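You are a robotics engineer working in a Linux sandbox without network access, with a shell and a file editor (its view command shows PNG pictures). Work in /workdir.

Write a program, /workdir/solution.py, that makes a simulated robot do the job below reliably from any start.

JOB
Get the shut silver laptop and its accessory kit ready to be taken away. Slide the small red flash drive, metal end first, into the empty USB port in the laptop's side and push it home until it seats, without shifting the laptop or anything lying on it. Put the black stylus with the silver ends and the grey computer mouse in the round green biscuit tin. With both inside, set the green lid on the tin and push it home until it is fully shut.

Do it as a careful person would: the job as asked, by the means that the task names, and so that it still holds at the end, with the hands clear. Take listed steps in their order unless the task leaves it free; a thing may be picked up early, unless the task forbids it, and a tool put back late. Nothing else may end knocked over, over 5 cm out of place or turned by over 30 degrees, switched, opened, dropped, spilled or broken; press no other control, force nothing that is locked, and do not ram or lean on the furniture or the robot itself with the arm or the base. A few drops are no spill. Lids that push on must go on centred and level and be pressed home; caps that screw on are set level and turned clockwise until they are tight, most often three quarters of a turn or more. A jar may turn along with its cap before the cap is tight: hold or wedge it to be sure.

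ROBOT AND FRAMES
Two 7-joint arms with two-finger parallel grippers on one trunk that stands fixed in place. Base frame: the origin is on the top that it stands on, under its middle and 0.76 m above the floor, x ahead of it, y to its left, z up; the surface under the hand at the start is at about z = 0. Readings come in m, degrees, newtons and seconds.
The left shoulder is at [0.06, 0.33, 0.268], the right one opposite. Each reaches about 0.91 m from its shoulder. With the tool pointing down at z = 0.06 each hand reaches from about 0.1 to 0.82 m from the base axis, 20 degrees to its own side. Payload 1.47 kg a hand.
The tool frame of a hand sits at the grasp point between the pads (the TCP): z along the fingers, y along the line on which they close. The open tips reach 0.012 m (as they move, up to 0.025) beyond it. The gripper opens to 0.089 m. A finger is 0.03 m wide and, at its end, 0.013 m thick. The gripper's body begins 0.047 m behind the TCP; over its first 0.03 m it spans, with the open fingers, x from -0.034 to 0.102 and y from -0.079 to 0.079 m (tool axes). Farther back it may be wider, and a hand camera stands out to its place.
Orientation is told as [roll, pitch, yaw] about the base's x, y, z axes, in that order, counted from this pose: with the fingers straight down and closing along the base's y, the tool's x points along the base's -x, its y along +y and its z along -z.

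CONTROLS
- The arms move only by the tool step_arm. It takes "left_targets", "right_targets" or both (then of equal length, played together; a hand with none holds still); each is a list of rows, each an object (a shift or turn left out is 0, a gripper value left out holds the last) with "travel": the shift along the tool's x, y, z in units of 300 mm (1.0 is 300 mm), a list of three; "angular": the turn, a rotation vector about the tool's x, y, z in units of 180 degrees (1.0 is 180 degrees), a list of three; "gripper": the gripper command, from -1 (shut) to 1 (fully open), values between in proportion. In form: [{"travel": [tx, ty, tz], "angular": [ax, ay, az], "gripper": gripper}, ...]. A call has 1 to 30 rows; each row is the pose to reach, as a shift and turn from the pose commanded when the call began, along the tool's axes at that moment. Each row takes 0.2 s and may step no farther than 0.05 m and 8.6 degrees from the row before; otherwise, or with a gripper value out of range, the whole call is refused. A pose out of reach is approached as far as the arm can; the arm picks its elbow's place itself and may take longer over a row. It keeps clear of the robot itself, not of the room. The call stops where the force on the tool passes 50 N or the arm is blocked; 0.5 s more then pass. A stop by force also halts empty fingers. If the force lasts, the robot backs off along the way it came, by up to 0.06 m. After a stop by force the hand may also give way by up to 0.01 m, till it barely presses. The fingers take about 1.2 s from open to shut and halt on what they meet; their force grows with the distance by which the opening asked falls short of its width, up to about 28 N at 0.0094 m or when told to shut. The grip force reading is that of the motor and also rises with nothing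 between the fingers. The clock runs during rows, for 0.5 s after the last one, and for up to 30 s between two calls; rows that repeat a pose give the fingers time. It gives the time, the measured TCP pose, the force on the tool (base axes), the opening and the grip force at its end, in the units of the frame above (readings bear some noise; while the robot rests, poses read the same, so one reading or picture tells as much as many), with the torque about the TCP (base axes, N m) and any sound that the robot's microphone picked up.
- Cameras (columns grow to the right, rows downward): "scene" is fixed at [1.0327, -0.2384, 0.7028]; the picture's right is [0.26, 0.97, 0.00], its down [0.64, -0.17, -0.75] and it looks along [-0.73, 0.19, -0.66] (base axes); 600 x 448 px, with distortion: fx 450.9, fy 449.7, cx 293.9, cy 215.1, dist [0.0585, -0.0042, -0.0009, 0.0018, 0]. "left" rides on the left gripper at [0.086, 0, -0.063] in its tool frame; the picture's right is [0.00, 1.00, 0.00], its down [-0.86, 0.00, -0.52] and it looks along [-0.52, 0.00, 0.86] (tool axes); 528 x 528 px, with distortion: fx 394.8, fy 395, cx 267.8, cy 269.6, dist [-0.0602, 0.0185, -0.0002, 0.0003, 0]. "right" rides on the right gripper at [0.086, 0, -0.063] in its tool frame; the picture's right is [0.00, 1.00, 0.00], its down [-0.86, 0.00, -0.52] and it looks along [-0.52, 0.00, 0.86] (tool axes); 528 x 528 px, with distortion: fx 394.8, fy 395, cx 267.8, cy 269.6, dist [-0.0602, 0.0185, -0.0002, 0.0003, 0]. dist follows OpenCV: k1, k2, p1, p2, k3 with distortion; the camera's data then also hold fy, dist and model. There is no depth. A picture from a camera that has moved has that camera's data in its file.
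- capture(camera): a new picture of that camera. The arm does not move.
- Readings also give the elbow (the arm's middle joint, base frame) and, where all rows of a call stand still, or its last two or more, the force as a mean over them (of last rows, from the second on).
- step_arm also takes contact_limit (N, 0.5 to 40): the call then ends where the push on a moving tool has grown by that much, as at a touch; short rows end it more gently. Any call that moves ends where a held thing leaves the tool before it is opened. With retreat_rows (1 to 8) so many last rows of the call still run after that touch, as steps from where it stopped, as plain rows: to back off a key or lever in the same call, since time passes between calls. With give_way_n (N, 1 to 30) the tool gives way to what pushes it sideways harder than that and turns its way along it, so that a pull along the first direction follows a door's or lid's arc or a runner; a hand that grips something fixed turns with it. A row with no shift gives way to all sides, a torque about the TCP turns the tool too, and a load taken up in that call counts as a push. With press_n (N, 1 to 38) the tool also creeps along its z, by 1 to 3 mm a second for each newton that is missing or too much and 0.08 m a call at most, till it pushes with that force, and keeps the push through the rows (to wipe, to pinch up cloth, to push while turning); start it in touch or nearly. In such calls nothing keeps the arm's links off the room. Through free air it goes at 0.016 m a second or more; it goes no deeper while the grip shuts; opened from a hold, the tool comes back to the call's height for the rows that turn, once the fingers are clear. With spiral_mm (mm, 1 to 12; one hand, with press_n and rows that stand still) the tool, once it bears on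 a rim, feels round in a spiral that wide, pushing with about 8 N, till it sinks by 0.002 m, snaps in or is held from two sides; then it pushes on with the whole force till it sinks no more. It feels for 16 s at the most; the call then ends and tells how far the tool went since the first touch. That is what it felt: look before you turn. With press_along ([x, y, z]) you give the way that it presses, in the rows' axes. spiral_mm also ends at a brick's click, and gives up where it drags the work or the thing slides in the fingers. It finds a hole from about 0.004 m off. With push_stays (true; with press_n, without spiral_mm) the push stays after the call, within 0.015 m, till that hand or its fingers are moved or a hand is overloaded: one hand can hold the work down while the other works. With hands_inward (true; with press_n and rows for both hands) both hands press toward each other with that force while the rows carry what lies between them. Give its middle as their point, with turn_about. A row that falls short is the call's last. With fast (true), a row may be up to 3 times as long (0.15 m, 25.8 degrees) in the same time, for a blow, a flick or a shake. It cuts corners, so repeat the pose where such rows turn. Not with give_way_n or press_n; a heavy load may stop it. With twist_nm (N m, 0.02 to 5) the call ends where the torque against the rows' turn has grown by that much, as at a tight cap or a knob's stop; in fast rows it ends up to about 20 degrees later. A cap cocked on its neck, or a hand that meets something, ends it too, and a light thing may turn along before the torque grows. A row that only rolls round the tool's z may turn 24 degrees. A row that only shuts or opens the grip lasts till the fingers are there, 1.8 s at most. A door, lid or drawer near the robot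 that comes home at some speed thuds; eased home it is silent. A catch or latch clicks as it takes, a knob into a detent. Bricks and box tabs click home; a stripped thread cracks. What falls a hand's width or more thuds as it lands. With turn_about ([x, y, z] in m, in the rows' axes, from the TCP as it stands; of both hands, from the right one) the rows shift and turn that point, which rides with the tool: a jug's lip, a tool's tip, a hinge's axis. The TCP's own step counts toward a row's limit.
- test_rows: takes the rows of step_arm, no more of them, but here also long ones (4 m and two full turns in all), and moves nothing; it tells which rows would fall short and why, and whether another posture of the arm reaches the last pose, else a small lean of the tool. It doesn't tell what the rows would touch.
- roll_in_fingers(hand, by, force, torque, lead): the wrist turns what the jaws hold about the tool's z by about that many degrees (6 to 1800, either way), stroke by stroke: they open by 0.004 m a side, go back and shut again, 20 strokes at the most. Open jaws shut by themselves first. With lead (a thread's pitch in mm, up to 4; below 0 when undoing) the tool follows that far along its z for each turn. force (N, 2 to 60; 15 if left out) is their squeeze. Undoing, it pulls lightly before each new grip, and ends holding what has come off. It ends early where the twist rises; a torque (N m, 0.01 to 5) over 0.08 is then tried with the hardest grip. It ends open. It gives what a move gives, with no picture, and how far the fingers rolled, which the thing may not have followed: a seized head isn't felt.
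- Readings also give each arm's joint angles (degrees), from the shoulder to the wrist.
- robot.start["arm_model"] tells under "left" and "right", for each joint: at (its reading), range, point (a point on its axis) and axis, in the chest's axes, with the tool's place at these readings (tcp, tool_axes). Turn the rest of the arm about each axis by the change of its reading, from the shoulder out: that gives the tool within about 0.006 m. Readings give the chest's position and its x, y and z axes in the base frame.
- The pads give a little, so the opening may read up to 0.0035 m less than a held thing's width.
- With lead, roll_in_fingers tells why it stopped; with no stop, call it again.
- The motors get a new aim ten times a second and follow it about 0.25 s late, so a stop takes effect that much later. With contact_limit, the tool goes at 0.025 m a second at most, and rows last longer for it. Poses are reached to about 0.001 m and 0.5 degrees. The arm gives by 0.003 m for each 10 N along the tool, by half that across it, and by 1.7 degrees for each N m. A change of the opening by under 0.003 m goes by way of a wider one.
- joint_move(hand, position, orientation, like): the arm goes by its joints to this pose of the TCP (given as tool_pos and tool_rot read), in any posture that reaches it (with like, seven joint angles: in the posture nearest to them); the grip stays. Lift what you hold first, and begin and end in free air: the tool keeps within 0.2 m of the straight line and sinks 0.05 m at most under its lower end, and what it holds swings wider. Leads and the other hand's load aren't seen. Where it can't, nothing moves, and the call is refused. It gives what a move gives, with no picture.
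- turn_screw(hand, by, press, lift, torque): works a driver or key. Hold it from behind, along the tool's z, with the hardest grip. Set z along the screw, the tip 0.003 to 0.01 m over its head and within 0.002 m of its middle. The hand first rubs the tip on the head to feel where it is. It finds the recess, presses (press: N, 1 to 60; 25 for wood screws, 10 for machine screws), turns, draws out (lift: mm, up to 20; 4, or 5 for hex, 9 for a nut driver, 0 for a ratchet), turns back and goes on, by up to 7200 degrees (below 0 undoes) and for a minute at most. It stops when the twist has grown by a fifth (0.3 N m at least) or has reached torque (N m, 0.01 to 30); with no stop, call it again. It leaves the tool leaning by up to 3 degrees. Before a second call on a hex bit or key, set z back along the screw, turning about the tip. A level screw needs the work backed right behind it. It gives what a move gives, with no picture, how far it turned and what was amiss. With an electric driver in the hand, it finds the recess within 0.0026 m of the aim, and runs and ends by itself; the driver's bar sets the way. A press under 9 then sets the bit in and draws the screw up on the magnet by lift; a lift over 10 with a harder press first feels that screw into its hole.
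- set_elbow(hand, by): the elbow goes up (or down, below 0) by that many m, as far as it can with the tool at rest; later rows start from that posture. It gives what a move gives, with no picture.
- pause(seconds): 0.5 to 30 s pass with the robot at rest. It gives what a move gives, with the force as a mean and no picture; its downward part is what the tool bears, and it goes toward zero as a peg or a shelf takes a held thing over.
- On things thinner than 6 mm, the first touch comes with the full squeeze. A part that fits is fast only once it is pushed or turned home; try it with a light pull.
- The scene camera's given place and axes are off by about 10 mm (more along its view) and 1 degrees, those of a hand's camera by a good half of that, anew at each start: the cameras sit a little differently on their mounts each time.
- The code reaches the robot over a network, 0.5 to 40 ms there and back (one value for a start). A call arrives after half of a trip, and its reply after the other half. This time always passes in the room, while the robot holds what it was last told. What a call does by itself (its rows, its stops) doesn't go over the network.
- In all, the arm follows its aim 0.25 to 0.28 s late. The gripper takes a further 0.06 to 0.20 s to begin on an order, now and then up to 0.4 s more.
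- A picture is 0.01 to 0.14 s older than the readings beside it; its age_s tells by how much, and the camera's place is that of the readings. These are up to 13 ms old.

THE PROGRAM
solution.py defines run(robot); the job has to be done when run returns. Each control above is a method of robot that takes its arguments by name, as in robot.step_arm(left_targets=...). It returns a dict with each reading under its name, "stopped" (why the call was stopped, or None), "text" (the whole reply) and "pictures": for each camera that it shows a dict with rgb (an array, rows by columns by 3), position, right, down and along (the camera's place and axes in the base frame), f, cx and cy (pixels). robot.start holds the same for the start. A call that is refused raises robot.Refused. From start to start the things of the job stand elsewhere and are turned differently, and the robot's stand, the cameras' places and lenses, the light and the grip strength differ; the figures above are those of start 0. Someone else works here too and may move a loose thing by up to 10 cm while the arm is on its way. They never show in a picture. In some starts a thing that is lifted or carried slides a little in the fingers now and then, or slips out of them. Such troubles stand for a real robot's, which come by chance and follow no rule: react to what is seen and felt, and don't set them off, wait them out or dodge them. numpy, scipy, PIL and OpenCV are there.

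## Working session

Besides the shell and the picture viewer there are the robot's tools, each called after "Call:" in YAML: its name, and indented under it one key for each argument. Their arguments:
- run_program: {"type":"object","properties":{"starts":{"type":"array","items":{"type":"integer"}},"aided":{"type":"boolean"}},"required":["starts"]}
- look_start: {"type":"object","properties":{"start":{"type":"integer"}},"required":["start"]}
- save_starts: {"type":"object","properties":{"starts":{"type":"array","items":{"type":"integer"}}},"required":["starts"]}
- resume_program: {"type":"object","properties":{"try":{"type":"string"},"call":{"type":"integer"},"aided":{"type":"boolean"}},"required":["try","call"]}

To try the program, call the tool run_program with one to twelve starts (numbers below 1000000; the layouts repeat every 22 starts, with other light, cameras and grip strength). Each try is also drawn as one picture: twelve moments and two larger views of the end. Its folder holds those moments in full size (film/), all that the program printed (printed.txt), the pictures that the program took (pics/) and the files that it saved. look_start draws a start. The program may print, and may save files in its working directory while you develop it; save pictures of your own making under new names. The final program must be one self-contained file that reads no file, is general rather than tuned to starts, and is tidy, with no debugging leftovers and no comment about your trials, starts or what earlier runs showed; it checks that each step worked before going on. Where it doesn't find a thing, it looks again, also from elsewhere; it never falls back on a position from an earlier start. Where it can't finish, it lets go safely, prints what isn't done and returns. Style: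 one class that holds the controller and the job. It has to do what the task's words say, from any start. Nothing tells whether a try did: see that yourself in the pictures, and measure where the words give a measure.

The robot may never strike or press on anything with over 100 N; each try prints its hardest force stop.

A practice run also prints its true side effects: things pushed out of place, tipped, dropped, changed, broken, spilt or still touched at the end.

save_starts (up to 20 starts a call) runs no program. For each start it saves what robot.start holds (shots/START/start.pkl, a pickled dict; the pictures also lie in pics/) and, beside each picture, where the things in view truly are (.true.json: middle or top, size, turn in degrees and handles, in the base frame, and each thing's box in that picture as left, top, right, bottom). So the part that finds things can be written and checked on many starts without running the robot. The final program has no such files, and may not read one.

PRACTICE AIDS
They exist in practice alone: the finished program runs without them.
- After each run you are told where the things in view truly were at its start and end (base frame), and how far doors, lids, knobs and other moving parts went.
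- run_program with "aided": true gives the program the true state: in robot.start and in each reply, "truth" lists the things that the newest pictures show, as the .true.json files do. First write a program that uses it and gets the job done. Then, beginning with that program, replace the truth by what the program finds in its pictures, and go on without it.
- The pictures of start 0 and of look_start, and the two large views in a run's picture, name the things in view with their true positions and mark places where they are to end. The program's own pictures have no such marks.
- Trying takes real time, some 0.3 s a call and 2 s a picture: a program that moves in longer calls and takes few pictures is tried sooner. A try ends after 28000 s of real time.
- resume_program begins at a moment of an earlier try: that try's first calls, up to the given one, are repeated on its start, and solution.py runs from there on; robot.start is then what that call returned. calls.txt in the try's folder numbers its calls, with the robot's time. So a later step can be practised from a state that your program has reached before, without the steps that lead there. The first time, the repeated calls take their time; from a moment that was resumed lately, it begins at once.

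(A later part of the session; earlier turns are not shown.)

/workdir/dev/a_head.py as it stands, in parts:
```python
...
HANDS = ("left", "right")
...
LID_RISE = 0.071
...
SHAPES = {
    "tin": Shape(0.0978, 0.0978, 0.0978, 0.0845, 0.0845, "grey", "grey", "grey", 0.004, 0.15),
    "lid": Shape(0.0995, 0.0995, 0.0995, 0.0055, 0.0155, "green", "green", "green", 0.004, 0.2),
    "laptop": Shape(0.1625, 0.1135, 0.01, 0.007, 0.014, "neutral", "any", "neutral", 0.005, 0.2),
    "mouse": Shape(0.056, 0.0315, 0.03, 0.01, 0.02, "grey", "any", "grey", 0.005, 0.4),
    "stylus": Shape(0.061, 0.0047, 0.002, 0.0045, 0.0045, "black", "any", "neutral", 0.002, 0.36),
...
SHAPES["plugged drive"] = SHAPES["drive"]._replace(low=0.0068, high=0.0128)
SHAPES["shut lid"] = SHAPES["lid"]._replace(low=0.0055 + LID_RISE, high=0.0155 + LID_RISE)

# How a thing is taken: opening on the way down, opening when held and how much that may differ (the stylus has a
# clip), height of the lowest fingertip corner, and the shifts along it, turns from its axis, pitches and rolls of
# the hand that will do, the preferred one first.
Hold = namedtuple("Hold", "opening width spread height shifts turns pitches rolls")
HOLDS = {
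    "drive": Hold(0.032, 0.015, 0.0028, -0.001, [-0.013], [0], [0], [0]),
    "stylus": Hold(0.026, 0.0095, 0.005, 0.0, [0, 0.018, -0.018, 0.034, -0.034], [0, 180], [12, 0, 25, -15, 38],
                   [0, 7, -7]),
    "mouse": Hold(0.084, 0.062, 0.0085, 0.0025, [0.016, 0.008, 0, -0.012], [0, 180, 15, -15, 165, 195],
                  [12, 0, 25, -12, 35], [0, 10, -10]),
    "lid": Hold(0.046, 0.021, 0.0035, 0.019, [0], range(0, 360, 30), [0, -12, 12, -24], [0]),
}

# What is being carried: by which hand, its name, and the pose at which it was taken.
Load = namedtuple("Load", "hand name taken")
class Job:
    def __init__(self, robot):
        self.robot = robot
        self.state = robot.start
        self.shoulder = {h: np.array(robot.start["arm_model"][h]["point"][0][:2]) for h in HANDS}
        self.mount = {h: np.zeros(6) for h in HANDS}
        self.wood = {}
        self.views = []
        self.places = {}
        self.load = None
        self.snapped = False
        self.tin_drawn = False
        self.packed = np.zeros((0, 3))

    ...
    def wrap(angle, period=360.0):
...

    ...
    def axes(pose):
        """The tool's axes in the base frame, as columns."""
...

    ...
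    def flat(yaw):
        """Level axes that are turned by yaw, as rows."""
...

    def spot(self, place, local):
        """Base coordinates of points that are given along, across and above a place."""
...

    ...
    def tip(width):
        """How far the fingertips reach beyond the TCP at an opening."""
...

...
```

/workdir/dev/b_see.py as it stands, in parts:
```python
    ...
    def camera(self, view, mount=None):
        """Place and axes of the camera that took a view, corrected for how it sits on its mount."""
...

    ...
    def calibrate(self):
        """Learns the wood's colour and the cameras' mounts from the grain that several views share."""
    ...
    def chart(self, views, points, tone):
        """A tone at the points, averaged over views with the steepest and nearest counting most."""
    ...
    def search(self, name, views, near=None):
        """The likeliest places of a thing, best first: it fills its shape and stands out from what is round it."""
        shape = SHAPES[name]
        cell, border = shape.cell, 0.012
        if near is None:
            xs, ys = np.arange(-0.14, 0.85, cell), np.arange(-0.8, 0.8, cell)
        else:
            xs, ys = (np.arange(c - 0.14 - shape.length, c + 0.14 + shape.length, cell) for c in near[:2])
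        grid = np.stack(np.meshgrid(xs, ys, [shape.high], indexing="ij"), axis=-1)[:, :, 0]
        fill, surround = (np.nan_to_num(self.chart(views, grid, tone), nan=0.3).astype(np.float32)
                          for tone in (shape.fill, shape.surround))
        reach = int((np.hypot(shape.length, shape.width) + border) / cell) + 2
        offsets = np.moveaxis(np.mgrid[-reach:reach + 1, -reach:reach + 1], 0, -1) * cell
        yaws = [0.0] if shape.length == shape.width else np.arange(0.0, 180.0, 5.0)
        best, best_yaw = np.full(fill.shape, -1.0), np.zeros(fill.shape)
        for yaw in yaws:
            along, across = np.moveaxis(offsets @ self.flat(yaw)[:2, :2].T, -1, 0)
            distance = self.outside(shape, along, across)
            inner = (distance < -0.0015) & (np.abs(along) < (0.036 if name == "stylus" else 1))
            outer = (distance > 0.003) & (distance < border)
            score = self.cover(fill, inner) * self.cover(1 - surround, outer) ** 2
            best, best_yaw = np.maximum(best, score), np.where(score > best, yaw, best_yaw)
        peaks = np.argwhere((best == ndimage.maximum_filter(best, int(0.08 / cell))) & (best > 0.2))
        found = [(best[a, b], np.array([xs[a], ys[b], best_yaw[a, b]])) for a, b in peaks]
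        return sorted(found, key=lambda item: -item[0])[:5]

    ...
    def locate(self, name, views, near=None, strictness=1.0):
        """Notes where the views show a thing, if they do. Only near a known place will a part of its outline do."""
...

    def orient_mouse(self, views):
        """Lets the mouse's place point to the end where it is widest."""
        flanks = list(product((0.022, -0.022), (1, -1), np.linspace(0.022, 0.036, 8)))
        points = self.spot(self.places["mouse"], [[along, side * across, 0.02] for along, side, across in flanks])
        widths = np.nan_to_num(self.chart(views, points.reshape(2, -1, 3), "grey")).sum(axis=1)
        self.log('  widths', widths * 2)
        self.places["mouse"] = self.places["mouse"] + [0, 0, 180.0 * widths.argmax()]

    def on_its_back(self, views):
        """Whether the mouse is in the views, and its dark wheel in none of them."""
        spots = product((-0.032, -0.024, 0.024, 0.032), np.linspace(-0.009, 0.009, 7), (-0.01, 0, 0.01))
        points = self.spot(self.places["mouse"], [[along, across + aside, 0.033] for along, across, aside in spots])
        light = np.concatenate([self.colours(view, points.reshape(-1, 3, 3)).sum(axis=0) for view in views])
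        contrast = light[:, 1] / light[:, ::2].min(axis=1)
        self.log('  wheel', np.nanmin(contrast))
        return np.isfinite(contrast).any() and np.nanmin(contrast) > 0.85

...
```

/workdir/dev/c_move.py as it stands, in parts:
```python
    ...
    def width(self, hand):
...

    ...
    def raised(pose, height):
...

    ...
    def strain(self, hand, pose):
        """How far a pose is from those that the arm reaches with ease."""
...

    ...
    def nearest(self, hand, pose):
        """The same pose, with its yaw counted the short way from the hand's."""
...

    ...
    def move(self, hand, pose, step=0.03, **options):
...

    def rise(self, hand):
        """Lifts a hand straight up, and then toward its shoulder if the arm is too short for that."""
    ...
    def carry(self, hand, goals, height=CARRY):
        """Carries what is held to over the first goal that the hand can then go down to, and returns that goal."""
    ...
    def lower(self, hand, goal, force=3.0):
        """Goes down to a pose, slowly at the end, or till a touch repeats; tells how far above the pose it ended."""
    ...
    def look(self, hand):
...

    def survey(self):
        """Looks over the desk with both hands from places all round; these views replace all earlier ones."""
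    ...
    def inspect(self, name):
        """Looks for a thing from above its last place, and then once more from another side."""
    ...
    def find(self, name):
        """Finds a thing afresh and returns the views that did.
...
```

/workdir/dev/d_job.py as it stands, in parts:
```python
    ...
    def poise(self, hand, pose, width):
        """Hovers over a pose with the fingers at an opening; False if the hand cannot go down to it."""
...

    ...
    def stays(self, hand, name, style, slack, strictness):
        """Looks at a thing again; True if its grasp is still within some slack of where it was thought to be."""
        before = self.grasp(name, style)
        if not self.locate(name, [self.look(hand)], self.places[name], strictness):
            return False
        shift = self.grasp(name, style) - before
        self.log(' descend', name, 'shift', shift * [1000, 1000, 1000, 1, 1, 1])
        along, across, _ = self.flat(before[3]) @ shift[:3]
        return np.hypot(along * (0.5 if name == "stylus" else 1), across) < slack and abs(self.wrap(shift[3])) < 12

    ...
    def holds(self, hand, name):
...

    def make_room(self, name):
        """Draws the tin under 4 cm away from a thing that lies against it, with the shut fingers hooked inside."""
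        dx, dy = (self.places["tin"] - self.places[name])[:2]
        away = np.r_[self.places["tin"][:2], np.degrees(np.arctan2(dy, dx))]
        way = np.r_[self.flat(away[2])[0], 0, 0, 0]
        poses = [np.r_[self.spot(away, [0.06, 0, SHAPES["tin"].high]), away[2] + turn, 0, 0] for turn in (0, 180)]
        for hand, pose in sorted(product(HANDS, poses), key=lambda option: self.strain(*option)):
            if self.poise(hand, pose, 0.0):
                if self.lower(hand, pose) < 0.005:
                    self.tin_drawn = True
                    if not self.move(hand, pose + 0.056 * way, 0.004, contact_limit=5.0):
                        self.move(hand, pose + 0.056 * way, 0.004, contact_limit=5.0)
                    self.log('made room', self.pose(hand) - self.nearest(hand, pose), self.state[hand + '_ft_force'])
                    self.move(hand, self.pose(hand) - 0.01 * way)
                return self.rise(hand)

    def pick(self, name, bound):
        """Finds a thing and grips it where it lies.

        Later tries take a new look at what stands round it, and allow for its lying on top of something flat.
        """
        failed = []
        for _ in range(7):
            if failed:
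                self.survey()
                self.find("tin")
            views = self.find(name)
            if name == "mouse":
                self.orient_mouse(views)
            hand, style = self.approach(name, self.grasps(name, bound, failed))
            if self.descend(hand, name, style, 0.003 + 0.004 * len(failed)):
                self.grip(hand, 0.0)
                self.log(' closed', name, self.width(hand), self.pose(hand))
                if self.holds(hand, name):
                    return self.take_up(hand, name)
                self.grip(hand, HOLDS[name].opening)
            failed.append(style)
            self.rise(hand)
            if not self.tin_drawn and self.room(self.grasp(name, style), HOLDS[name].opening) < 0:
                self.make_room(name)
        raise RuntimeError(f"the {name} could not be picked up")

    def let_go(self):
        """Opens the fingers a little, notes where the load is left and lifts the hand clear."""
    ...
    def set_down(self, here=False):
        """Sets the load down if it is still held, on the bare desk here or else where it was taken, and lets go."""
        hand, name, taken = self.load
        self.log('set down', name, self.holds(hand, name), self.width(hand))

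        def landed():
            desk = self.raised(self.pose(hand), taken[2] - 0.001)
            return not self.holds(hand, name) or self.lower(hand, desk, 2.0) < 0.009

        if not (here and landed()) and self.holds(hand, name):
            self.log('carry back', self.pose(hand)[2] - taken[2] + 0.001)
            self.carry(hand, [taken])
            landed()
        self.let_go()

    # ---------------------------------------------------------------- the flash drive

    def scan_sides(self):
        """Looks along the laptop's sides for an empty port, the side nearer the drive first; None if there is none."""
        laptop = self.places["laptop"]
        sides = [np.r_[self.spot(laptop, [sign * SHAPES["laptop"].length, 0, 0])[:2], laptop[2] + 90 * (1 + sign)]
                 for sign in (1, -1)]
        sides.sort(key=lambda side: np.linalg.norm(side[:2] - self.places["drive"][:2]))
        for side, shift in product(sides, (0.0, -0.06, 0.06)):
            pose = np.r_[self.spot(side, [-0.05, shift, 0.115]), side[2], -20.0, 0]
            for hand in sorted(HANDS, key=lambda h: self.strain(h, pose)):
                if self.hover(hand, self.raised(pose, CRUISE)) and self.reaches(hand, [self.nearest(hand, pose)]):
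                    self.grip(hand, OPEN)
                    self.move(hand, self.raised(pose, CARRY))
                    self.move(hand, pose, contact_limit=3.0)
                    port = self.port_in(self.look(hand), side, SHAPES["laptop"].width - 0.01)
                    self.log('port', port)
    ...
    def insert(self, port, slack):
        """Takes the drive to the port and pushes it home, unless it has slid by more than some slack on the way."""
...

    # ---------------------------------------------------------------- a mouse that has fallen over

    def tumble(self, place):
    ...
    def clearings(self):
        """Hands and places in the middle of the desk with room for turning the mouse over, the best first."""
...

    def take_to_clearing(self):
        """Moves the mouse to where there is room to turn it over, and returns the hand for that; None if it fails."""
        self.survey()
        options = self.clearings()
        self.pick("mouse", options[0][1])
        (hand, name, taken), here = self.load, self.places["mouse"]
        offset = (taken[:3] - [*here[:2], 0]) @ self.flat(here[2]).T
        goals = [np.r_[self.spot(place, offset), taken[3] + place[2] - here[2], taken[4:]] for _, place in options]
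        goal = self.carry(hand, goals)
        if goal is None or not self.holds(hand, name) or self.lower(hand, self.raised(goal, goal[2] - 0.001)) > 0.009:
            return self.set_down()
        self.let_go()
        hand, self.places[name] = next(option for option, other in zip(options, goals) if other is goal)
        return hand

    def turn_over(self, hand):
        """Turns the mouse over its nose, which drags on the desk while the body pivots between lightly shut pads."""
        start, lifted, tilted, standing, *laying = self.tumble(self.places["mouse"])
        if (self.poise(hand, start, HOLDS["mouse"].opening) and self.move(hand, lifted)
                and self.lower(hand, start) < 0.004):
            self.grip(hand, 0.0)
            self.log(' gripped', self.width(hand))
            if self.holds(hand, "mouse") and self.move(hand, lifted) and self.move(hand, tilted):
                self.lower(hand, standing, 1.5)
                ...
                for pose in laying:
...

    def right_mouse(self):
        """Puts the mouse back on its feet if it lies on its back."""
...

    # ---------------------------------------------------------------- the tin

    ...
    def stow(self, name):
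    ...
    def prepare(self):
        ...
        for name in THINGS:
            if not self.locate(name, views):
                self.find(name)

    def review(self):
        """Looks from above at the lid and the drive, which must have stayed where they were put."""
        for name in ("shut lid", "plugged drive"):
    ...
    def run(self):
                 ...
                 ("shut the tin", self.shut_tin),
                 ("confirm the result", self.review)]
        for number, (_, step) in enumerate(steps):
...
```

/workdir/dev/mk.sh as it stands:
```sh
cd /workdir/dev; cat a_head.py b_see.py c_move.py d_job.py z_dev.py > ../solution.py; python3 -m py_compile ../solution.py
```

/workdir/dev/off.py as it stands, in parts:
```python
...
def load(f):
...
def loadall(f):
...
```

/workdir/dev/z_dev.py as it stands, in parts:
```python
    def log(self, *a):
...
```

```bash
cd /workdir/dev; mkdir -p old/074; cp a_head.py b_see.py c_move.py d_job.py old/074/; python3 - <<'E'
def sub(f,old,new):
    s=open(f).read(); assert s.count(old)==1,(f,old,s.count(old)); open(f,'w').write(s.replace(old,new))
sub('a_head.py','''SHAPES["shut lid"] = SHAPES["lid"]._replace(low=0.0055 + LID_RISE, high=0.0155 + LID_RISE)
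''','''SHAPES["shut lid"] = SHAPES["lid"]._replace(low=0.0055 + LID_RISE, high=0.0155 + LID_RISE)
SHAPES["tipped mouse"] = SHAPES["mouse"]._replace(width=0.017, corner=0.016, low=0.03, high=0.03, cell=0.004)
SHAPES["spare stylus"] = SHAPES["stylus"]._replace(fill="red", edge="any")

# Points along and across a thing that it fills one way round and not the other: the mouse's wide end, the flat
# underside of a mouse on its side, and the barrel near a stylus's tip.
TELLTALES = {
    "mouse": list(product([0.022], np.r_[-0.036:-0.022:8j, 0.022:0.036:8j])),
    "tipped mouse": list(product((-0.05, -0.044, 0.044, 0.05), (0.006, 0.009, 0.012))),
    "spare stylus": list(product((0.034, 0.038, 0.042), (-0.002, 0, 0.002))),
}
''')
sub('a_head.py','''range(0, 360, 30), [0, -12, 12, -24], [0]),
}
''','''range(0, 360, 30), [0, -12, 12, -24], [0]),
}
HOLDS["spare stylus"] = HOLDS["stylus"]
''')
sub('a_head.py','''        self.tin_drawn = False
''','''        self.dropped = False
        self.tin_drawn = False
''')
sub('b_see.py','''(0.036 if name == "stylus" else 1))''','''(0.036 if "stylus" in name else 1))''')
s=open('b_see.py').read(); a=s.index('    def orient_mouse'); b=s.index('    def on_its_back')
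s=s[:a]+'''    def orient(self, name, views):
        """Turns a thing's place round if its telltale points are then filled better."""
        points = np.insert(TELLTALES[name], 2, SHAPES[name].high, axis=1)
        places = self.places[name] + [[0, 0, 0], [0, 0, 180.0]]
        fill = self.chart(views, np.array([self.spot(place, points) for place in places]), SHAPES[name].fill)
        self.log('  orient', name, np.nan_to_num(fill).mean(axis=1))
        self.places[name] = places[np.nan_to_num(fill).sum(axis=1).argmax()]

'''+s[b:]
open('b_see.py','w').write(s)

sub('d_job.py','''along * (0.5 if name == "stylus" else 1)''','''along * (0.5 if "stylus" in name else 1)''')
sub('d_job.py','''            if name == "mouse":
                self.orient_mouse(views)
''','''            if name in TELLTALES:
                self.orient(name, views)
''')
s=open('d_job.py').read(); a=s.index('    def make_room'); b=s.index('    def pick(')
s=s[:a]+'''    def nudge(self, start, height, distance):
        """Lowers the shut fingers at a place and moves them gently along its yaw; False if they did not get down."""
        way = np.r_[self.flat(start[2])[0], 0, 0, 0]
        poses = [np.r_[start[:2], height, start[2] + turn, 0, 0] for turn in (0, 180)]
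        for hand, pose in sorted(product(HANDS, poses), key=lambda option: self.strain(*option)):
            if self.poise(hand, pose, 0.0):
                down = self.lower(hand, pose) < 0.005
                if down:
                    if not self.move(hand, pose + distance * way, 0.004, contact_limit=5.0):
                        self.move(hand, pose + distance * way, 0.004, contact_limit=5.0)
                    self.log('nudged', self.pose(hand) - self.nearest(hand, pose), self.state[hand + '_ft_force'])
                    self.move(hand, self.pose(hand) - 0.01 * way)
                self.rise(hand)
                return down
        return False

    def make_room(self, name):
        """Draws the tin under 4 cm away from a thing that lies against it, with the fingers hooked inside."""
        dx, dy = (self.places["tin"] - self.places[name])[:2]
        away = np.r_[self.places["tin"][:2], np.degrees(np.arctan2(dy, dx))]
        self.tin_drawn = self.nudge(np.r_[self.spot(away, [0.06, 0, 0])[:2], away[2]], SHAPES["tin"].high, 0.056)

'''+s[b:]
open('d_job.py','w').write(s)
sub('d_job.py','''        self.log('set down', name, self.holds(hand, name), self.width(hand))
''','''        self.dropped |= not self.holds(hand, name)
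        self.log('set down', name, self.holds(hand, name), self.width(hand))
''')
sub('d_job.py','''        self.let_go()

    # ---------------------------------------------------------------- the flash drive
''','''        self.let_go()

    def relocate(self, name, places):
        """Moves a thing to the first of some places on the desk that is in reach and gives its number, else None."""
        self.pick(name, places[0])
        (hand, _, taken), here = self.load, self.places[name]
        offset = (taken[:3] - [*here[:2], 0]) @ self.flat(here[2]).T
        goals = [np.r_[self.spot(place, offset), taken[3] + place[2] - here[2], taken[4:]] for place in places]
        goal = self.carry(hand, goals)
        if goal is None or not self.holds(hand, name) or self.lower(hand, self.raised(goal, goal[2] - 0.001)) > 0.009:
            return self.set_down()
        self.let_go()
        number = [goal is other for other in goals].index(True)
        self.places[name] = places[number]
        return number

    # ---------------------------------------------------------------- the flash drive
''')
sub('d_job.py','''# ---------------------------------------------------------------- a mouse that has fallen over
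''','''# ---------------------------------------------------------------- after a fall
''')
s=open('d_job.py').read(); a=s.index('    def take_to_clearing'); b=s.index('    def turn_over')
s=s[:a]+s[b:]
a=s.index('    def right_mouse'); b=s.index('    # ---------------------------------------------------------------- the tin')
s=s[:a]+'''    def push_over(self, side):
        """Tips a mouse that stands on its side onto its feet (side 1) or onto its back (side -1)."""
        self.orient("tipped mouse", self.find("tipped mouse"))
        place = self.places["mouse"] = self.places["tipped mouse"]
        self.nudge(np.r_[self.spot(place, [0, -side * 0.046, 0])[:2], place[2] + side * 90.0], 0.07, 0.046)

    def right_mouse(self):
        """Puts the mouse back on its feet if it lies on its side or its back."""
        for side in (1, -1, 1, -1):
            try:
                if not self.on_its_back(self.find("mouse")):
                    return
            except RuntimeError:
                if not self.locate("tipped mouse", self.views):
                    raise
                self.push_over(side)
                continue
            self.survey()
            hands, places = zip(*self.clearings())
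            number = self.relocate("mouse", places)
            if number is not None:
                self.turn_over(hands[number])

    def put_back(self, name):
        """Returns a loose thing to where it lay at first, if something that fell has knocked it away."""
        if not (self.dropped and name in self.places):
            return
        home, period = self.places[name], 180.0
        for _ in range(4):
            self.orient(name, self.find(name))
            shift = self.places[name] - home
            self.log('put back', name, shift)
            if np.linalg.norm(shift[:2]) < 0.035 and abs(self.wrap(shift[2], period)) < 22:
                return
            self.relocate(name, [home])
            period = 360.0
        raise RuntimeError(f"the {name} could not be put back")

'''+s[b:]
open('d_job.py','w').write(s)
sub('d_job.py','''            if not self.locate(name, views):
                self.find(name)
''','''            if not self.locate(name, views):
                self.find(name)
        if self.locate("spare stylus", views):
            self.orient("spare stylus", views)
''')
sub('d_job.py','''                 ("confirm the result", self.review)]''','''                 ("put back what was knocked away", lambda: self.put_back("spare stylus")),
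                 ("confirm the result", self.review)]''')
E
cat > e46.py <<'E'
from off import *
from multiprocessing import Pool
def one(f):
    j=loadall(f); views=j.views[:14]; j.places={k:v for k,v in j.places.items()}
    if len(views)<14 or views[0]['pose'][2]<0.25: return None
    out=[]; j.log=lambda *a: out.append(a)
    ok=j.locate('spare stylus',views); sc=sorted([c[0] for c in j.cands]+[0,0])[::-1]
    if ok: j.orient('spare stylus',views)
    fills=out[-1][-1] if ok else None
    j.locate('tipped mouse',views); t=sorted(j.cands,key=lambda c:-c[0])
    return f[8:21],ok,sc[:2],j.places.get('spare stylus'),fills,[(round(c[0],2),c[3][:2].round(2)) for c in t[:2]]
if __name__=='__main__':
    fs=sorted(glob.glob('../runs/0[45]*/all.pkl'))[::2]+sorted(glob.glob('../runs/07[24]*/all.pkl'))
    with Pool(4) as p: R=[r for r in p.map(one,fs) if r]
    print(len(R),'surveys; spare found',sum(r[1] for r in R),'least',min(r[2][0] for r in R),'best wrong',max(r[2][1] for r in R))
    print('yaws',np.unique([round(r[3][2]%360) for r in R if r[1]],return_counts=True))
    print('fills',np.percentile([sorted(r[4]) for r in R if r[1]],[0,50,100],axis=0))
    for r in sorted(R,key=lambda r:-(r[5][0][0] if r[5] else 0))[:6]: print(r[0],r[5])
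    for r in R:
        if not r[1] or r[2][0]<0.45: print(r)
E
nproc; time python3 e46.py
```

```text
2
39 surveys; spare found 39 least 0.8152575910091401 best wrong 0
yaws (array([98]), array([39]))
fills [[0.   0.92]
 [0.   0.99]
 [0.   1.  ]]
048_start1123 [(np.float64(0.6), array([0.7 , 0.52])), (np.float64(0.53), array([0.7 , 0.62]))]
059_start1156 [(np.float64(0.6), array([0.7 , 0.52])), (np.float64(0.48), array([0.7 , 0.62]))]
074_start1321 [(np.float64(0.6), array([0.7 , 0.52])), (np.float64(0.49), array([0.7 , 0.61]))]
074_start1320 [(np.float64(0.58), array([0.7 , 0.61]))]
074_start1332 [(np.float64(0.58), array([0.7 , 0.52])), (np.float64(0.52), array([0.7 , 0.62]))]
072_start1310 [(np.float64(0.57), array([0.7 , 0.52])), (np.float64(0.53), array([0.7 , 0.62]))]
real	1m53.415s
user	3m28.415s
sys	0m5.803s
```

```bash
cd /workdir/dev; python3 - <<'E'
s=open('d_job.py').read(); a=s.index('    def push_over'); b=s.index('    def put_back')
s=s[:a]+'''    def push_over(self, side):
        """Tips the mouse onto its feet (side 1) or its back (side -1) if the last view shows it on its side."""
        name, views = "tipped mouse", self.views[-1:]
        if not self.locate(name, views, self.places["mouse"]):
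            return False
        self.orient(name, views)
        place = self.places["mouse"] = self.places[name]
        self.nudge(np.r_[self.spot(place, [0, -side * 0.046, 0])[:2], place[2] + side * 90.0], 0.07, 0.046)
        return True

    def right_mouse(self):
        """Puts the mouse back on its feet if it lies on its side or its back."""
        for side in (1, -1, 1, -1):
            if self.dropped and not self.inspect("mouse") and self.push_over(side):
                continue
            if not self.on_its_back(self.find("mouse")):
                return
            self.survey()
            hands, places = zip(*self.clearings())
            number = self.relocate("mouse", places)
            if number is not None:
                self.turn_over(hands[number])

'''+s[b:]
open('d_job.py','w').write(s)
E
cat > e47.py <<'E'
from off import *
from multiprocessing import Pool
def one(f):
    j=loadall(f); out=[]
    for i,v in enumerate(j.views):
        if i<14 or abs(v['pose'][2]-0.3)>0.004 or v['width']<0.08: continue
        o,l=j.camera(v); ray=np.array([-0.42,0,0.91])@j.axes(v['pose']).T; c=o-ray*o[2]/ray[2]
        if c[1]>0.25: continue
        ok=j.locate('tipped mouse',[v],np.r_[c[:2],0]); t=max(j.cands+[(0,0,0,np.zeros(3))],key=lambda c:c[0])
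        out.append((round(t[0],2),f[8:21],i,t[3].round(2).tolist()))
    return out
if __name__=='__main__':
    fs=sorted(glob.glob('../runs/07[024]*/all.pkl'))
    with Pool(2) as p: R=sum(p.map(one,fs),[])
    print(len(R)); 
    for r in sorted(R)[::-1][:14]: print(r)
E
time python3 e47.py; tail -4 ../runs/065_start1138/calls.txt; awk '$2>312 && $2<332' ../runs/074_start1332/calls.txt | tr '\n' ';'; awk '$2>660 && $2<672' ../runs/074_start1332/calls.txt | tr '\n' ';'
```

```text
350
(np.float64(0.3), '070_start1180', 18, [0.15, -0.18, -16.18])
(np.float64(0.24), '072_start1300', 34, [0.79, -0.03, -89.82])
(np.float64(0.23), '074_start1319', 39, [0.79, -0.03, -89.78])
(np.float64(0.23), '072_start1305', 39, [0.74, -0.09, -89.88])
(np.float64(0.23), '072_start1301', 56, [0.79, -0.04, -89.92])
(np.float64(0.22), '074_start1332', 65, [0.5, -0.21, 5.44])
(np.float64(0.21), '074_start1321', 29, [0.55, 0.11, 3.28])
(np.float64(0.2), '072_start1305', 35, [0.4, 0.09, -84.93])
(np.float64(0.2), '070_start1178', 37, [0.51, 0.11, 3.18])
(np.float64(0.2), '070_start1178', 20, [0.51, 0.11, 3.75])
(np.float64(0.2), '070_start1166', 38, [0.5, -0.11, 6.15])
(np.float64(0.19), '074_start1312', 24, [0.15, -0.19, -15.74])
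(np.float64(0.19), '072_start1310', 74, [0.51, 0.11, 4.05])
(np.float64(0.19), '072_start1305', 29, [0.4, 0.09, -84.92])
85 147.3 s step_arm
86 149.1 s step_arm
87 150.4 s step_arm
88 150.4 s capture
198 312.5 s step_arm;199 313.5 s pause;200 313.5 s capture;201 315.4 s step_arm;202 315.4 s test_rows;203 318.6 s step_arm;204 320.1 s step_arm;205 321.4 s step_arm;206 323.8 s joint_move;207 327.0 s joint_move;208 327.1 s test_rows;209 328.0 s step_arm;210 329.0 s pause;211 329.0 s capture;212 330.2 s step_arm;429 660.1 s step_arm;430 661.2 s step_arm;431 663.3 s step_arm;432 665.8 s step_arm;433 667.5 s step_arm;434 668.2 s step_arm;435 671.4 s joint_move;
real	0m29.302s
user	0m45.476s
sys	0m8.065s
```

```bash
cd /workdir/dev; cat > x50.py <<'E'

def run(robot):
    import pickle, traceback
    j = resume(robot, '074_start1332')
    views = pickle.load(open('/workdir/runs/074_start1332/all.pkl', 'rb'))['views'][:14]
    try:
        if j.locate("spare stylus", views):
            j.orient("spare stylus", views)
        j.dropped = True
        j.put_back("spare stylus")
        j.review()
        j.log('DONE')
    except Exception:
        traceback.print_exc(file=j.logfile)
    j.look('right'); keep(j)
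E
sh mkx.sh x50.py
```

```text
(no output)
```

Call:
resume_program:
  try: "074_start1332"
  call: 433

```text
start 1332: the program ran to its end; ended at 885 s after 122 calls; force stops 0; side effects: mouse tipped; spare stylus was pushed out of place; picture: runs/075_start1332/film.png
truly, at the start (base frame, m): stylus middle [0.319, -0.363, 0.005], turned -86.0 degrees; tin top [0.209, -0.152, 0.004], turned -172.0 degrees; computer mouse middle [0.106, -0.518, 0.019], turned -165.0 degrees; biscuit tin middle [0.209, -0.152, 0.043], turned -172.0 degrees; kitchen scale tare button middle [0.503, -0.065, 0.06], slid to -0.0 (shut 0.0, open 0.002); kitchen scale middle [0.589, -0.01, 0.053], turned -90.0 degrees; notebook middle [0.59, -0.01, 0.037], turned 0.0 degrees; laptop lid middle [0.548, -0.05, 0.014], turned to -0.0 degrees (shut 0.0, open 105.0); notebook middle [0.59, -0.01, 0.025], turned 0.0 degrees; laptop middle [0.55, -0.05, 0.007], turned -85.0 degrees; memory card middle [0.342, -0.515, 0.001], turned -20.0 degrees; flash drive middle [0.486, -0.32, 0.004], turned -90.0 degrees; mug middle [0.48, -0.61, 0.053], turned 115.0 degrees; lid middle [0.28, 0.11, 0.017], turned -90.0 degrees; stylus stand middle [0.575, -0.51, 0.025], turned -90.0 degrees; stylus middle [0.262, -0.61, 0.005], turned -82.0 degrees
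truly, at the end (base frame, m): stylus middle [0.202, -0.192, 0.01], turned -24.0 degrees; tin top [0.209, -0.152, 0.004], turned -172.0 degrees; computer mouse middle [0.244, -0.546, 0.018], turned -68.0 degrees; biscuit tin middle [0.209, -0.152, 0.043], turned -172.0 degrees; stylus middle [0.255, -0.61, 0.021], turned -81.0 degrees; memory card middle [0.342, -0.515, 0.001], turned -20.0 degrees; mug middle [0.48, -0.61, 0.053], turned 115.0 degrees; lid middle [0.12, -0.77, 0.017], turned 123.0 degrees; folded glasses middle [0.228, 0.67, 0.021], turned -86.0 degrees; coaster middle [0.488, -0.626, 0.003], turned -90.0 degrees; glasses case middle [0.28, 0.85, 0.02], turned -80.0 degrees; teaspoon middle [0.5, -0.705, 0.007], turned -6.0 degrees; power bank middle [0.315, 0.57, 0.012], turned -90.0 degrees; kitchen timer dial middle [0.53, -0.88, 0.048], turned to 0.0 degrees (shut 0.0, open 355.0)
truly, parts that move: kitchen scale tare button slides from 0 (shut) to 2 (open) mm: -0 at the start, -0 to -0 on the way, -0 at the end; laptop lid turns from 0 (shut) to 105 (open) degrees: -0 at the start, -0 to -0 on the way, -0 at the end; kitchen timer dial turns from 0 (shut) to 355 (open) degrees: 0 at the start, 0 to 0 on the way, 0 at the end
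```

```bash
cd /workdir; cat runs/075*/log.txt | sed 's/np.float64//g; s/  */ /g' | cut -c1-170; cat > dev/x51.py <<'E'

def run(robot):
    import pickle, traceback, types
    d = pickle.load(open('/workdir/runs/074_start1332/all.pkl', 'rb'))
    j = Job(types.SimpleNamespace(start=d['start']))
    j.robot, j.state = robot, robot.start
    j.logfile = open('log.txt', 'w')
    try:
        views = j.survey(); j.calibrate(); j.locate('tin', views)
        j.places['mouse'] = np.array([0.36, -0.19, 0.0]); j.dropped = True
        j.stow('mouse')
        j.log('DONE')
    except Exception:
        traceback.print_exc(file=j.logfile)
    keep(j)
E
sh dev/mkx.sh x51.py
```

```text
[678] locate spare stylus True [ 0.2586 -0.6093 98.0666] 0.95/0.90
[678] orient spare stylus [0.9343 0. ]
[690] locate spare stylus True [ 0.3059 -0.6136 65.7707] 0.96/0.88
[690] orient spare stylus [1. 0.]
[690] put back spare stylus [ 0.0473 -0.0042 -32.2959]
[696] locate spare stylus True [ 0.3058 -0.6137 65.7248] 0.95/0.88 0.95/0.86
[696] orient spare stylus [1. 0.]
[704] approach spare stylus right (0, 180, 12, 0) ((0.28), (3.3), (0.293), 0) [ -57. -14. 1. 124. 11. 76. -125.]
[707] locate spare stylus True [ 0.3056 -0.6141 65.9299] 0.97/0.82 0.97/0.92
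[707] descend spare stylus shift [-0.1318 -0.4012 0. 0.2051 0. 0. ]
[714] locate spare stylus True [ 0.3042 -0.617 65.6333] 0.83/0.86 0.83/0.88
[714] descend spare stylus shift [-1.4473 -2.9097 -0. -0.2966 0. 0. ]
[716] closed spare stylus 0.0098 [ 0.3041 -0.6184 0.0277 -114.1 12. 0. ]
[724] stop right [ 0.2579 -0.6146 0.0574 -81.8 11.8 0.2 ] stopped in row 5 (right hand): the force on the tool changed by as much as was asked; the None
[725] stop right [ 0.2582 -0.6137 0.0537 -81.8 11.8 0.2 ] stopped in row 1 (right hand): the force on the tool changed by as much as was asked; the None
[726] stop right [ 0.2581 -0.6135 0.053 -81.8 11.8 0.2 ] stopped in row 1 (right hand): the force on the tool changed by as much as was asked; the None
[726] set down spare stylus True 0.0093
[726] carry back 0.0263
[735] stop right [ 0.3042 -0.6196 0.0374 -114.6 12.4 0. ] stopped in row 5 (right hand): the force on the tool changed by as much as was asked; the None
[736] stop right [ 0.3045 -0.6197 0.0367 -114.6 12.3 0. ] stopped in row 2 (right hand): the force on the tool changed by as much as was asked; the None
[744] locate spare stylus True [ 0.3052 -0.6134 66.2306] 0.96/0.82 0.96/0.88
[744] orient spare stylus [1. 0.]
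[744] put back spare stylus [ 0.0466 -0.0041 -31.836 ]
[746] locate spare stylus True [ 0.3054 -0.6135 66.123 ] 0.95/0.89 0.95/0.89
[746] orient spare stylus [1. 0.]
[749] approach spare stylus right (0, 180, 12, 0) ((0.18), (2.1), (0.292), 0) [ -56. -14. 0. 124. 10. 77. -125.]
[752] locate spare stylus True [ 0.3049 -0.614 66.2074] 0.96/0.86 0.96/0.93
[752] descend spare stylus shift [-0.5097 -0.5538 0. 0.0844 0. 0. ]
[760] locate spare stylus True [ 0.3052 -0.6139 65.7935] 0.83/0.83 0.83/0.84
[760] descend spare stylus shift [ 0.3063 0.0913 -0. -0.4139 0. 0. ]
[762] closed spare stylus 0.0095 [ 0.3022 -0.62 0.028 -113.4 12. -0.1 ]
[770] stop right [ 0.2582 -0.6148 0.0561 -81.8 11.7 0.1 ] stopped in row 5 (right hand): the force on the tool changed by as much as was asked; the None
[770] stop right [ 0.258 -0.615 0.0526 -81.9 11.8 0. ] stopped in row 1 (right hand): the force on the tool changed by as much as was asked; the None
[772] stop right [ 0.2589 -0.6152 0.0494 -81.8 11.9 0. ] stopped in row 1 (right hand): the force on the tool changed by as much as was asked; the None
[773] stop right [ 0.2587 -0.6154 0.0468 -81.8 12.1 -0.1 ] stopped in row 1 (right hand): the force on the tool changed by as much as was asked; the None
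[773] set down spare stylus True 0.0093
[773] carry back 0.0198
[781] stop right [ 0.3022 -0.6213 0.0444 -112.9 12. -0.1 ] stopped in row 5 (right hand): the force on the tool changed by as much as was asked; the None
[782] stop right [ 0.3027 -0.62 0.0415 -112.9 12. -0.1 ] stopped in row 1 (right hand): the force on the tool changed by as much as was asked; the None
[790] locate spare stylus True [ 0.3038 -0.6127 67.6754] 0.93/0.76 0.93/0.84
[790] orient spare stylus [1. 0.]
[790] put back spare stylus [ 0.0451 -0.0034 -30.3912]
[796] locate spare stylus True [ 0.3039 -0.6127 67.6122] 0.93/0.85 0.93/0.83
[796] orient spare stylus [1. 0.]
[803] approach spare stylus right (0, 180, 12, 0) ((0.16), (1.9), (0.29), 0) [ -60. -14. 4. 124. 11. 77. -128.]
[806] locate spare stylus True [ 0.3037 -0.6139 67.9899] 0.96/0.74 0.96/0.79
[806] descend spare stylus shift [-0.1216 -1.2232 0. 0.3777 0. 0. ]
[814] locate spare stylus True [ 0.3028 -0.6157 67.3658] 0.80/0.82 0.80/0.79
[814] descend spare stylus shift [-1.0271 -1.8463 0. -0.6241 0. 0. ]
[816] closed spare stylus 0.0097 [ 0.302 -0.6208 0.0301 -112.2 12.2 -0. ]
[824] stop right [ 0.2598 -0.6166 0.0504 -81.9 11.9 -0.1 ] stopped in row 5 (right hand): the force on the tool changed by as much as was asked; the None
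[825] stop right [ 0.2601 -0.6167 0.0491 -82.5 12.3 0.3 ] stopped in row 1 (right hand): the force on the tool changed by as much as was asked; the None
[825] set down spare stylus True 0.0091
[825] carry back 0.02
[833] stop right [ 0.3022 -0.6181 0.0393 -112.2 12.1 -0.1 ] stopped in row 5 (right hand): the held thing left the tool; the commanded pose is now the None
[834] stop right [ 0.3018 -0.6186 0.0359 -112.2 12.1 -0.1 ] stopped in row 4 (right hand): the force on the tool changed by as much as was asked; the None
[836] stop right [ 0.302 -0.6186 0.0358 -112.2 12.1 -0.1 ] stopped in row 2 (right hand): the force on the tool changed by as much as was asked; the None
[848] locate spare stylus True [ 0.3018 -0.6236 65.8424] 0.96/0.80 0.96/0.82
[848] orient spare stylus [1. 0.]
[848] put back spare stylus [ 0.0432 -0.0143 -32.2242]
[850] locate spare stylus True [ 0.3079 -0.6104 65.7386] 0.96/0.91 0.62/0.83
[850] orient spare stylus [1. 0.]
[857] approach spare stylus right (0, 180, 12, 0) ((0.2), (2.5), (0.29), 0) [ -56. -15. 0. 125. 11. 76. -124.]
[860] locate spare stylus True [ 0.3079 -0.6109 65.909 ] 0.97/0.82 0.97/0.91
[860] descend spare stylus shift [-0.0221 -0.5459 0. 0.1704 0. 0. ]
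[868] locate spare stylus True [ 0.307 -0.6125 65.654 ] 0.85/0.85 0.85/0.87
[868] descend spare stylus shift [-0.8255 -1.5789 0. -0.255 0. 0. ]
[870] closed spare stylus 0.0097 [ 0.3054 -0.6159 0.029 -114. 11.8 0.1 ]
[878] stop right [ 0.2599 -0.6152 0.0519 -81.9 11.9 -0.1 ] stopped in row 5 (right hand): the force on the tool changed by as much as was asked; the None
[879] stop right [ 0.2594 -0.6154 0.0484 -81.9 11.6 -0.1 ] stopped in row 1 (right hand): the force on the tool changed by as much as was asked; the None
[880] stop right [ 0.2594 -0.6155 0.0483 -81.9 11.6 0. ] stopped in row 1 (right hand): the force on the tool changed by as much as was asked; the None
[880] set down spare stylus True 0.0084
[880] carry back 0.020300000000000002
[881] stop right [ 0.2595 -0.6151 0.0917 -82. 11.3 -0.2 ] stopped in row 3 (right hand): the held thing left the tool; the commanded pose is now the None
Traceback (most recent call last):
 File "solution.py", line 1301, in run
 j.put_back("spare stylus")
 ~~~~~~~~~~^^^^^^^^^^^^^^^^
 File "solution.py", line 1070, in put_back
 raise RuntimeError(f"the {name} could not be put back")
RuntimeError: the spare stylus could not be put back
```

Call:
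resume_program:
  try: "065_start1138"
  call: 88

```text
start 1138: the program ran to its end; ended at 595 s after 321 calls; force stops 0; side effects: none; picture: runs/076_start1138/film.png
truly, at the start (base frame, m): stylus middle [0.205, -0.243, 0.005], turned -177.0 degrees; tin top [0.253, 0.037, 0.004], turned -31.0 degrees; computer mouse middle [0.299, -0.156, 0.019], turned 105.0 degrees; biscuit tin middle [0.253, 0.037, 0.043], turned -31.0 degrees; kitchen scale tare button middle [0.503, 0.135, 0.06], slid to -0.0 (shut 0.0, open 0.002); kitchen scale middle [0.589, 0.19, 0.053], turned -90.0 degrees; laptop lid middle [0.548, 0.15, 0.014], turned to -0.0 degrees (shut 0.0, open 105.0); notebook middle [0.59, 0.19, 0.037], turned 0.0 degrees; laptop middle [0.55, 0.15, 0.007], turned -85.0 degrees; notebook middle [0.59, 0.19, 0.025], turned 0.0 degrees; flash drive middle [0.486, -0.12, 0.004], turned -90.0 degrees; memory card middle [0.625, -0.002, 0.009], turned 5.0 degrees; lid middle [0.28, 0.31, 0.017], turned -90.0 degrees; memory card middle [0.342, -0.315, 0.001], turned -20.0 degrees; stylus stand middle [0.575, -0.31, 0.025], turned -90.0 degrees; mug middle [0.48, -0.41, 0.053], turned 115.0 degrees
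truly, at the end (base frame, m): stylus middle [0.205, -0.243, 0.005], turned -177.0 degrees; tin top [0.24, 0.074, 0.004], turned -33.0 degrees; computer mouse middle [0.24, 0.071, 0.023], turned 148.0 degrees; biscuit tin middle [0.24, 0.074, 0.043], turned -33.0 degrees; kitchen scale tare button middle [0.503, 0.135, 0.06], slid to -0.0 (shut 0.0, open 0.002); folded glasses middle [0.228, 0.87, 0.021], turned -86.0 degrees; power bank middle [0.315, 0.77, 0.012], turned -90.0 degrees; lid middle [0.28, 0.31, 0.017], turned -90.0 degrees; flash drive middle [0.486, -0.12, 0.004], turned -90.0 degrees; laptop lid middle [0.548, 0.15, 0.014], turned to -0.0 degrees (shut 0.0, open 105.0); kitchen scale middle [0.589, 0.19, 0.053], turned -90.0 degrees; laptop middle [0.55, 0.15, 0.007], turned -85.0 degrees; notebook middle [0.59, 0.19, 0.037], turned 0.0 degrees; notebook middle [0.59, 0.19, 0.025], turned 0.0 degrees; charging cord middle [0.373, 0.634, 0.002]
truly, parts that move: kitchen scale tare button slides from 0 (shut) to 2 (open) mm: -0 at the start, -0 to -0 on the way, -0 at the end; laptop lid turns from 0 (shut) to 105 (open) degrees: -0 at the start, -0 to -0 on the way, -0 at the end; kitchen timer dial turns from 0 (shut) to 355 (open) degrees: 0 at the start, 0 to 0 on the way, 0 at the end
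```

```bash
cd /workdir; cat runs/076*/log.txt | sed 's/np.float64//g; s/  */ /g' | cut -c1-170
```

```text
[204] locate tin True [ 0.2529 0.0373 -0. ] 0.89/1.00
[213] locate mouse True [ 0.2818 -0.083 15.1049] 0.52/0.89
[216] locate mouse True [ 0.2828 -0.0836 11.2823] 0.54/0.75 0.62/0.75
[216] wheel 1.0157503
[267] clearings [[1.17, 0.35, -0.21, 150.0], [1.24, 0.47, -0.21, 180.0]] right
[271] locate mouse True [ 0.2829 -0.0836 11.1392] 0.54/0.75 0.62/0.75
[271] orient mouse [0.8014 0.7533]
[280] approach mouse right (0.016, -15, 35, -10) ((18.21), (14.1), (-0.023), 0) [ 44. -8. -16. 121. 24. 92. -149.]
[282] locate mouse True [ 0.2839 -0.0821 10.2982] 0.49/0.74 0.62/0.74
[282] descend mouse shift [ 0.9613 1.1412 0. -0.8409 0. 0. ]
[285] stop right [ 0.3049 -0.0814 0.0975 -4.2 35.1 -10.3 ] stopped in row 3 (right hand): the force on the tool changed by as much as was asked; the None
[286] stop right [ 0.3048 -0.0816 0.0974 -4.1 35. -10.5 ] stopped in row 1 (right hand): the force on the tool changed by as much as was asked; the None
[307] nudged [-0.0139 0.0542 0. 0.1403 -0.2 -0.1 ] [1.1, 0.4, -0.3]
[369] locate tin True [0.24 0.0743 0.0001] 1.00/1.00 0.62/1.00
[377] locate mouse True [ 0.2835 -0.0854 13.8574] 0.94/0.89 0.94/0.89
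[377] orient mouse [0.6113 0.3738]
[386] approach mouse right (0.016, 0, 35, -10) ((2.12), (2.8), (0.005), 0) [ 18. -1. 13. 113. 20. 99. -162.]
[389] locate mouse True [ 0.2843 -0.0838 14.5174] 0.89/0.85 0.89/0.85
[389] descend mouse shift [ 0.7851 1.8109 -0. 0.66 0. 0. ]
[396] locate mouse True [ 0.2791 -0.0854 9.921 ] 0.82/0.75 0.82/0.72
[396] descend mouse shift [-5.0007 -3.3264 0. -4.5963 0. 0. ]
[398] closed mouse 0.063 [ 0.3056 -0.0791 0.036 14.6 34.7 -9.8 ]
[411] stop right [ 0.4475 -0.2083 0.0591 -179.7 34.9 -9.9 ] stopped in row 5 (right hand): the force on the tool changed by as much as was asked; the None
[412] stop right [ 0.4479 -0.2094 0.0609 -179.7 34.9 -10.1 ] stopped in row 1 (right hand): the force on the tool changed by as much as was asked; the None
[412] set down mouse False 0.0
[423] locate mouse True [ 0.4889 -0.2243 -177.3125] 0.93/0.89
[433] locate mouse True [ 0.4884 -0.2228 -176.3946] 0.94/0.91 0.94/0.88
[433] wheel 1.0253752
[482] clearings [[1.03, 0.5, -0.21, 180.0], [1.04, 0.47, -0.21, 180.0]] right
[486] locate mouse True [ 0.4883 -0.2226 -176.816 ] 0.93/0.85 0.93/0.86
[486] orient mouse [0.5932 0.3647]
[492] approach mouse right (0.016, 0, 12, 0) ((0.0), (0.0), (0.181), 0) [ 27. -19. -11. 132. -8. 55. 18.]
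[494] locate mouse True [ 0.4842 -0.2225 -173.8241] 0.94/0.74 0.94/0.73
[494] descend mouse shift [-3.9955 -0.8875 0. 2.9919 0. 0. ]
[502] locate mouse True [ 0.4914 -0.2223 -180.3991] 0.64/0.71 0.64/0.71
[502] descend mouse shift [ 7.0895 2.3162 -0. -6.5749 0. 0. ]
[504] closed mouse 0.0635 [ 0.4646 -0.2231 0.0266 -173.7 12. 0. ]
[514] stop right [ 0.4807 -0.2079 0.0263 -179.7 12.1 -0.3 ] stopped in row 6 (right hand): the force on the tool changed by as much as was asked; the None
[530] gripped 0.0637
[536] stop right [ 0.4779 -0.2098 0.0828 179.8 -49.9 0. ] stopped in row 1 (right hand): the force on the tool changed by as much as was asked; the None
[537] stop right [ 0.4778 -0.2098 0.0826 179.8 -49.9 0. ] stopped in row 1 (right hand): the force on the tool changed by as much as was asked; the None
[537] stood 0.0826
[540] tumbling [ 0.5175 -0.2096 0.0641 -179.8 -35.4 -0.2 ] 0.0637 9.3 [-0.2, -0.3, 0.4]
[544] stop right [ 0.5755 -0.2101 0.0315 179.9 -0.3 0.1 ] stopped in row 14 (right hand): the force on the tool changed by as much as was asked; the None
[544] tumbling [ 0.5755 -0.2101 0.0315 179.9 -0.3 0.1 ] 0.0632 9.0 [0.0, 0.2, 0.5]
[552] locate mouse True [ 0.5572 -0.2072 176.0789] 0.94/0.88
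[554] locate mouse True [ 0.5576 -0.2074 175.2209] 0.94/0.88 0.94/0.88
[554] wheel 0.39905205
[556] locate mouse True [ 0.5576 -0.2075 175.2146] 0.94/0.88 0.94/0.88
[556] orient mouse [0.3609 0.6107]
[559] approach mouse right (0.016, 180, 12, 0) ((0.03), (0.4), (0.23), 0) [ -1. 1. 16. 112. -5. 56. 22.]
[562] locate mouse True [ 0.5585 -0.2076 354.5378] 0.91/0.92 0.91/0.92
[562] descend mouse shift [ 0.8093 -0.3233 0. -0.6768 0. 0. ]
[570] locate mouse True [ 0.5548 -0.2063 352.5458] 0.60/0.90 0.62/0.91
[570] descend mouse shift [-3.6872 0.8789 0. -1.9921 0. 0. ]
[572] closed mouse 0.0637 [ 0.5715 -0.2087 0.0259 174.2 12. 0.1 ]
[572] berth mouse 0.32 ((0.364337300519554), array([ 0.2458, 0.0824, 0.03 , 234.2 , 12. , 0. ]))
[578] locate tin True [0.2394 0.0741 0. ] 0.51/0.75 0.62/0.75
[586] stop right [ 0.2464 0.0833 0.03 -125.9 12.1 0.2 ] stopped in row 7 (right hand): the force on the tool changed by as much as was asked; the None
[586] lowered 4.643842196027162e-05 0.0637
[595] locate tin True [0.2399 0.0744 0.0001] 1.00/1.00 1.00/1.00
[595] in tin mouse 0.94 [ 0.001 -0.001 56. ]
[595] DONE
```

```bash
cd /workdir/dev; cat > x52.py <<'E'

def run(robot):
    import traceback
    j = Job(robot)
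    j.logfile = open('log.txt', 'w')
    name = 'spare stylus'
    try:
        j.prepare()
        home = j.places[name].copy()
        rng = np.random.default_rng(int(abs(home[1]) * 1e6))
        for _ in range(2):
            grid = np.moveaxis(np.mgrid[0:0.7:0.004, -0.8:0.6:0.004, 0:1], 0, -1)[:, :, 0]
            room = ndimage.distance_transform_edt(j.chart(j.views[:14], grid, "wood") > 0.4, 0.004)
            places = []
            while len(places) < 5:
                p = home + np.r_[rng.uniform(-0.12, 0.12, 2), rng.uniform(-180, 180)]
                r, c, _ = ((j.spot(p, np.linspace([-0.06, 0, 0], [0.06, 0, 0], 9)) - grid[0, 0]) / 0.004).astype(int).T
                if room[r, c].min() > 0.015 and np.linalg.norm(p[:2] - home[:2]) > 0.04: places.append(p)
            j.log('SETUP', j.relocate(name, places), j.places[name] - home)
            j.places[name], j.dropped = home.copy(), True
            j.put_back(name)
            j.log('DONE')
    except Exception:
        traceback.print_exc(file=j.logfile)
    keep(j)
E
sh mkx.sh x52.py
```

```text
(no output)
```

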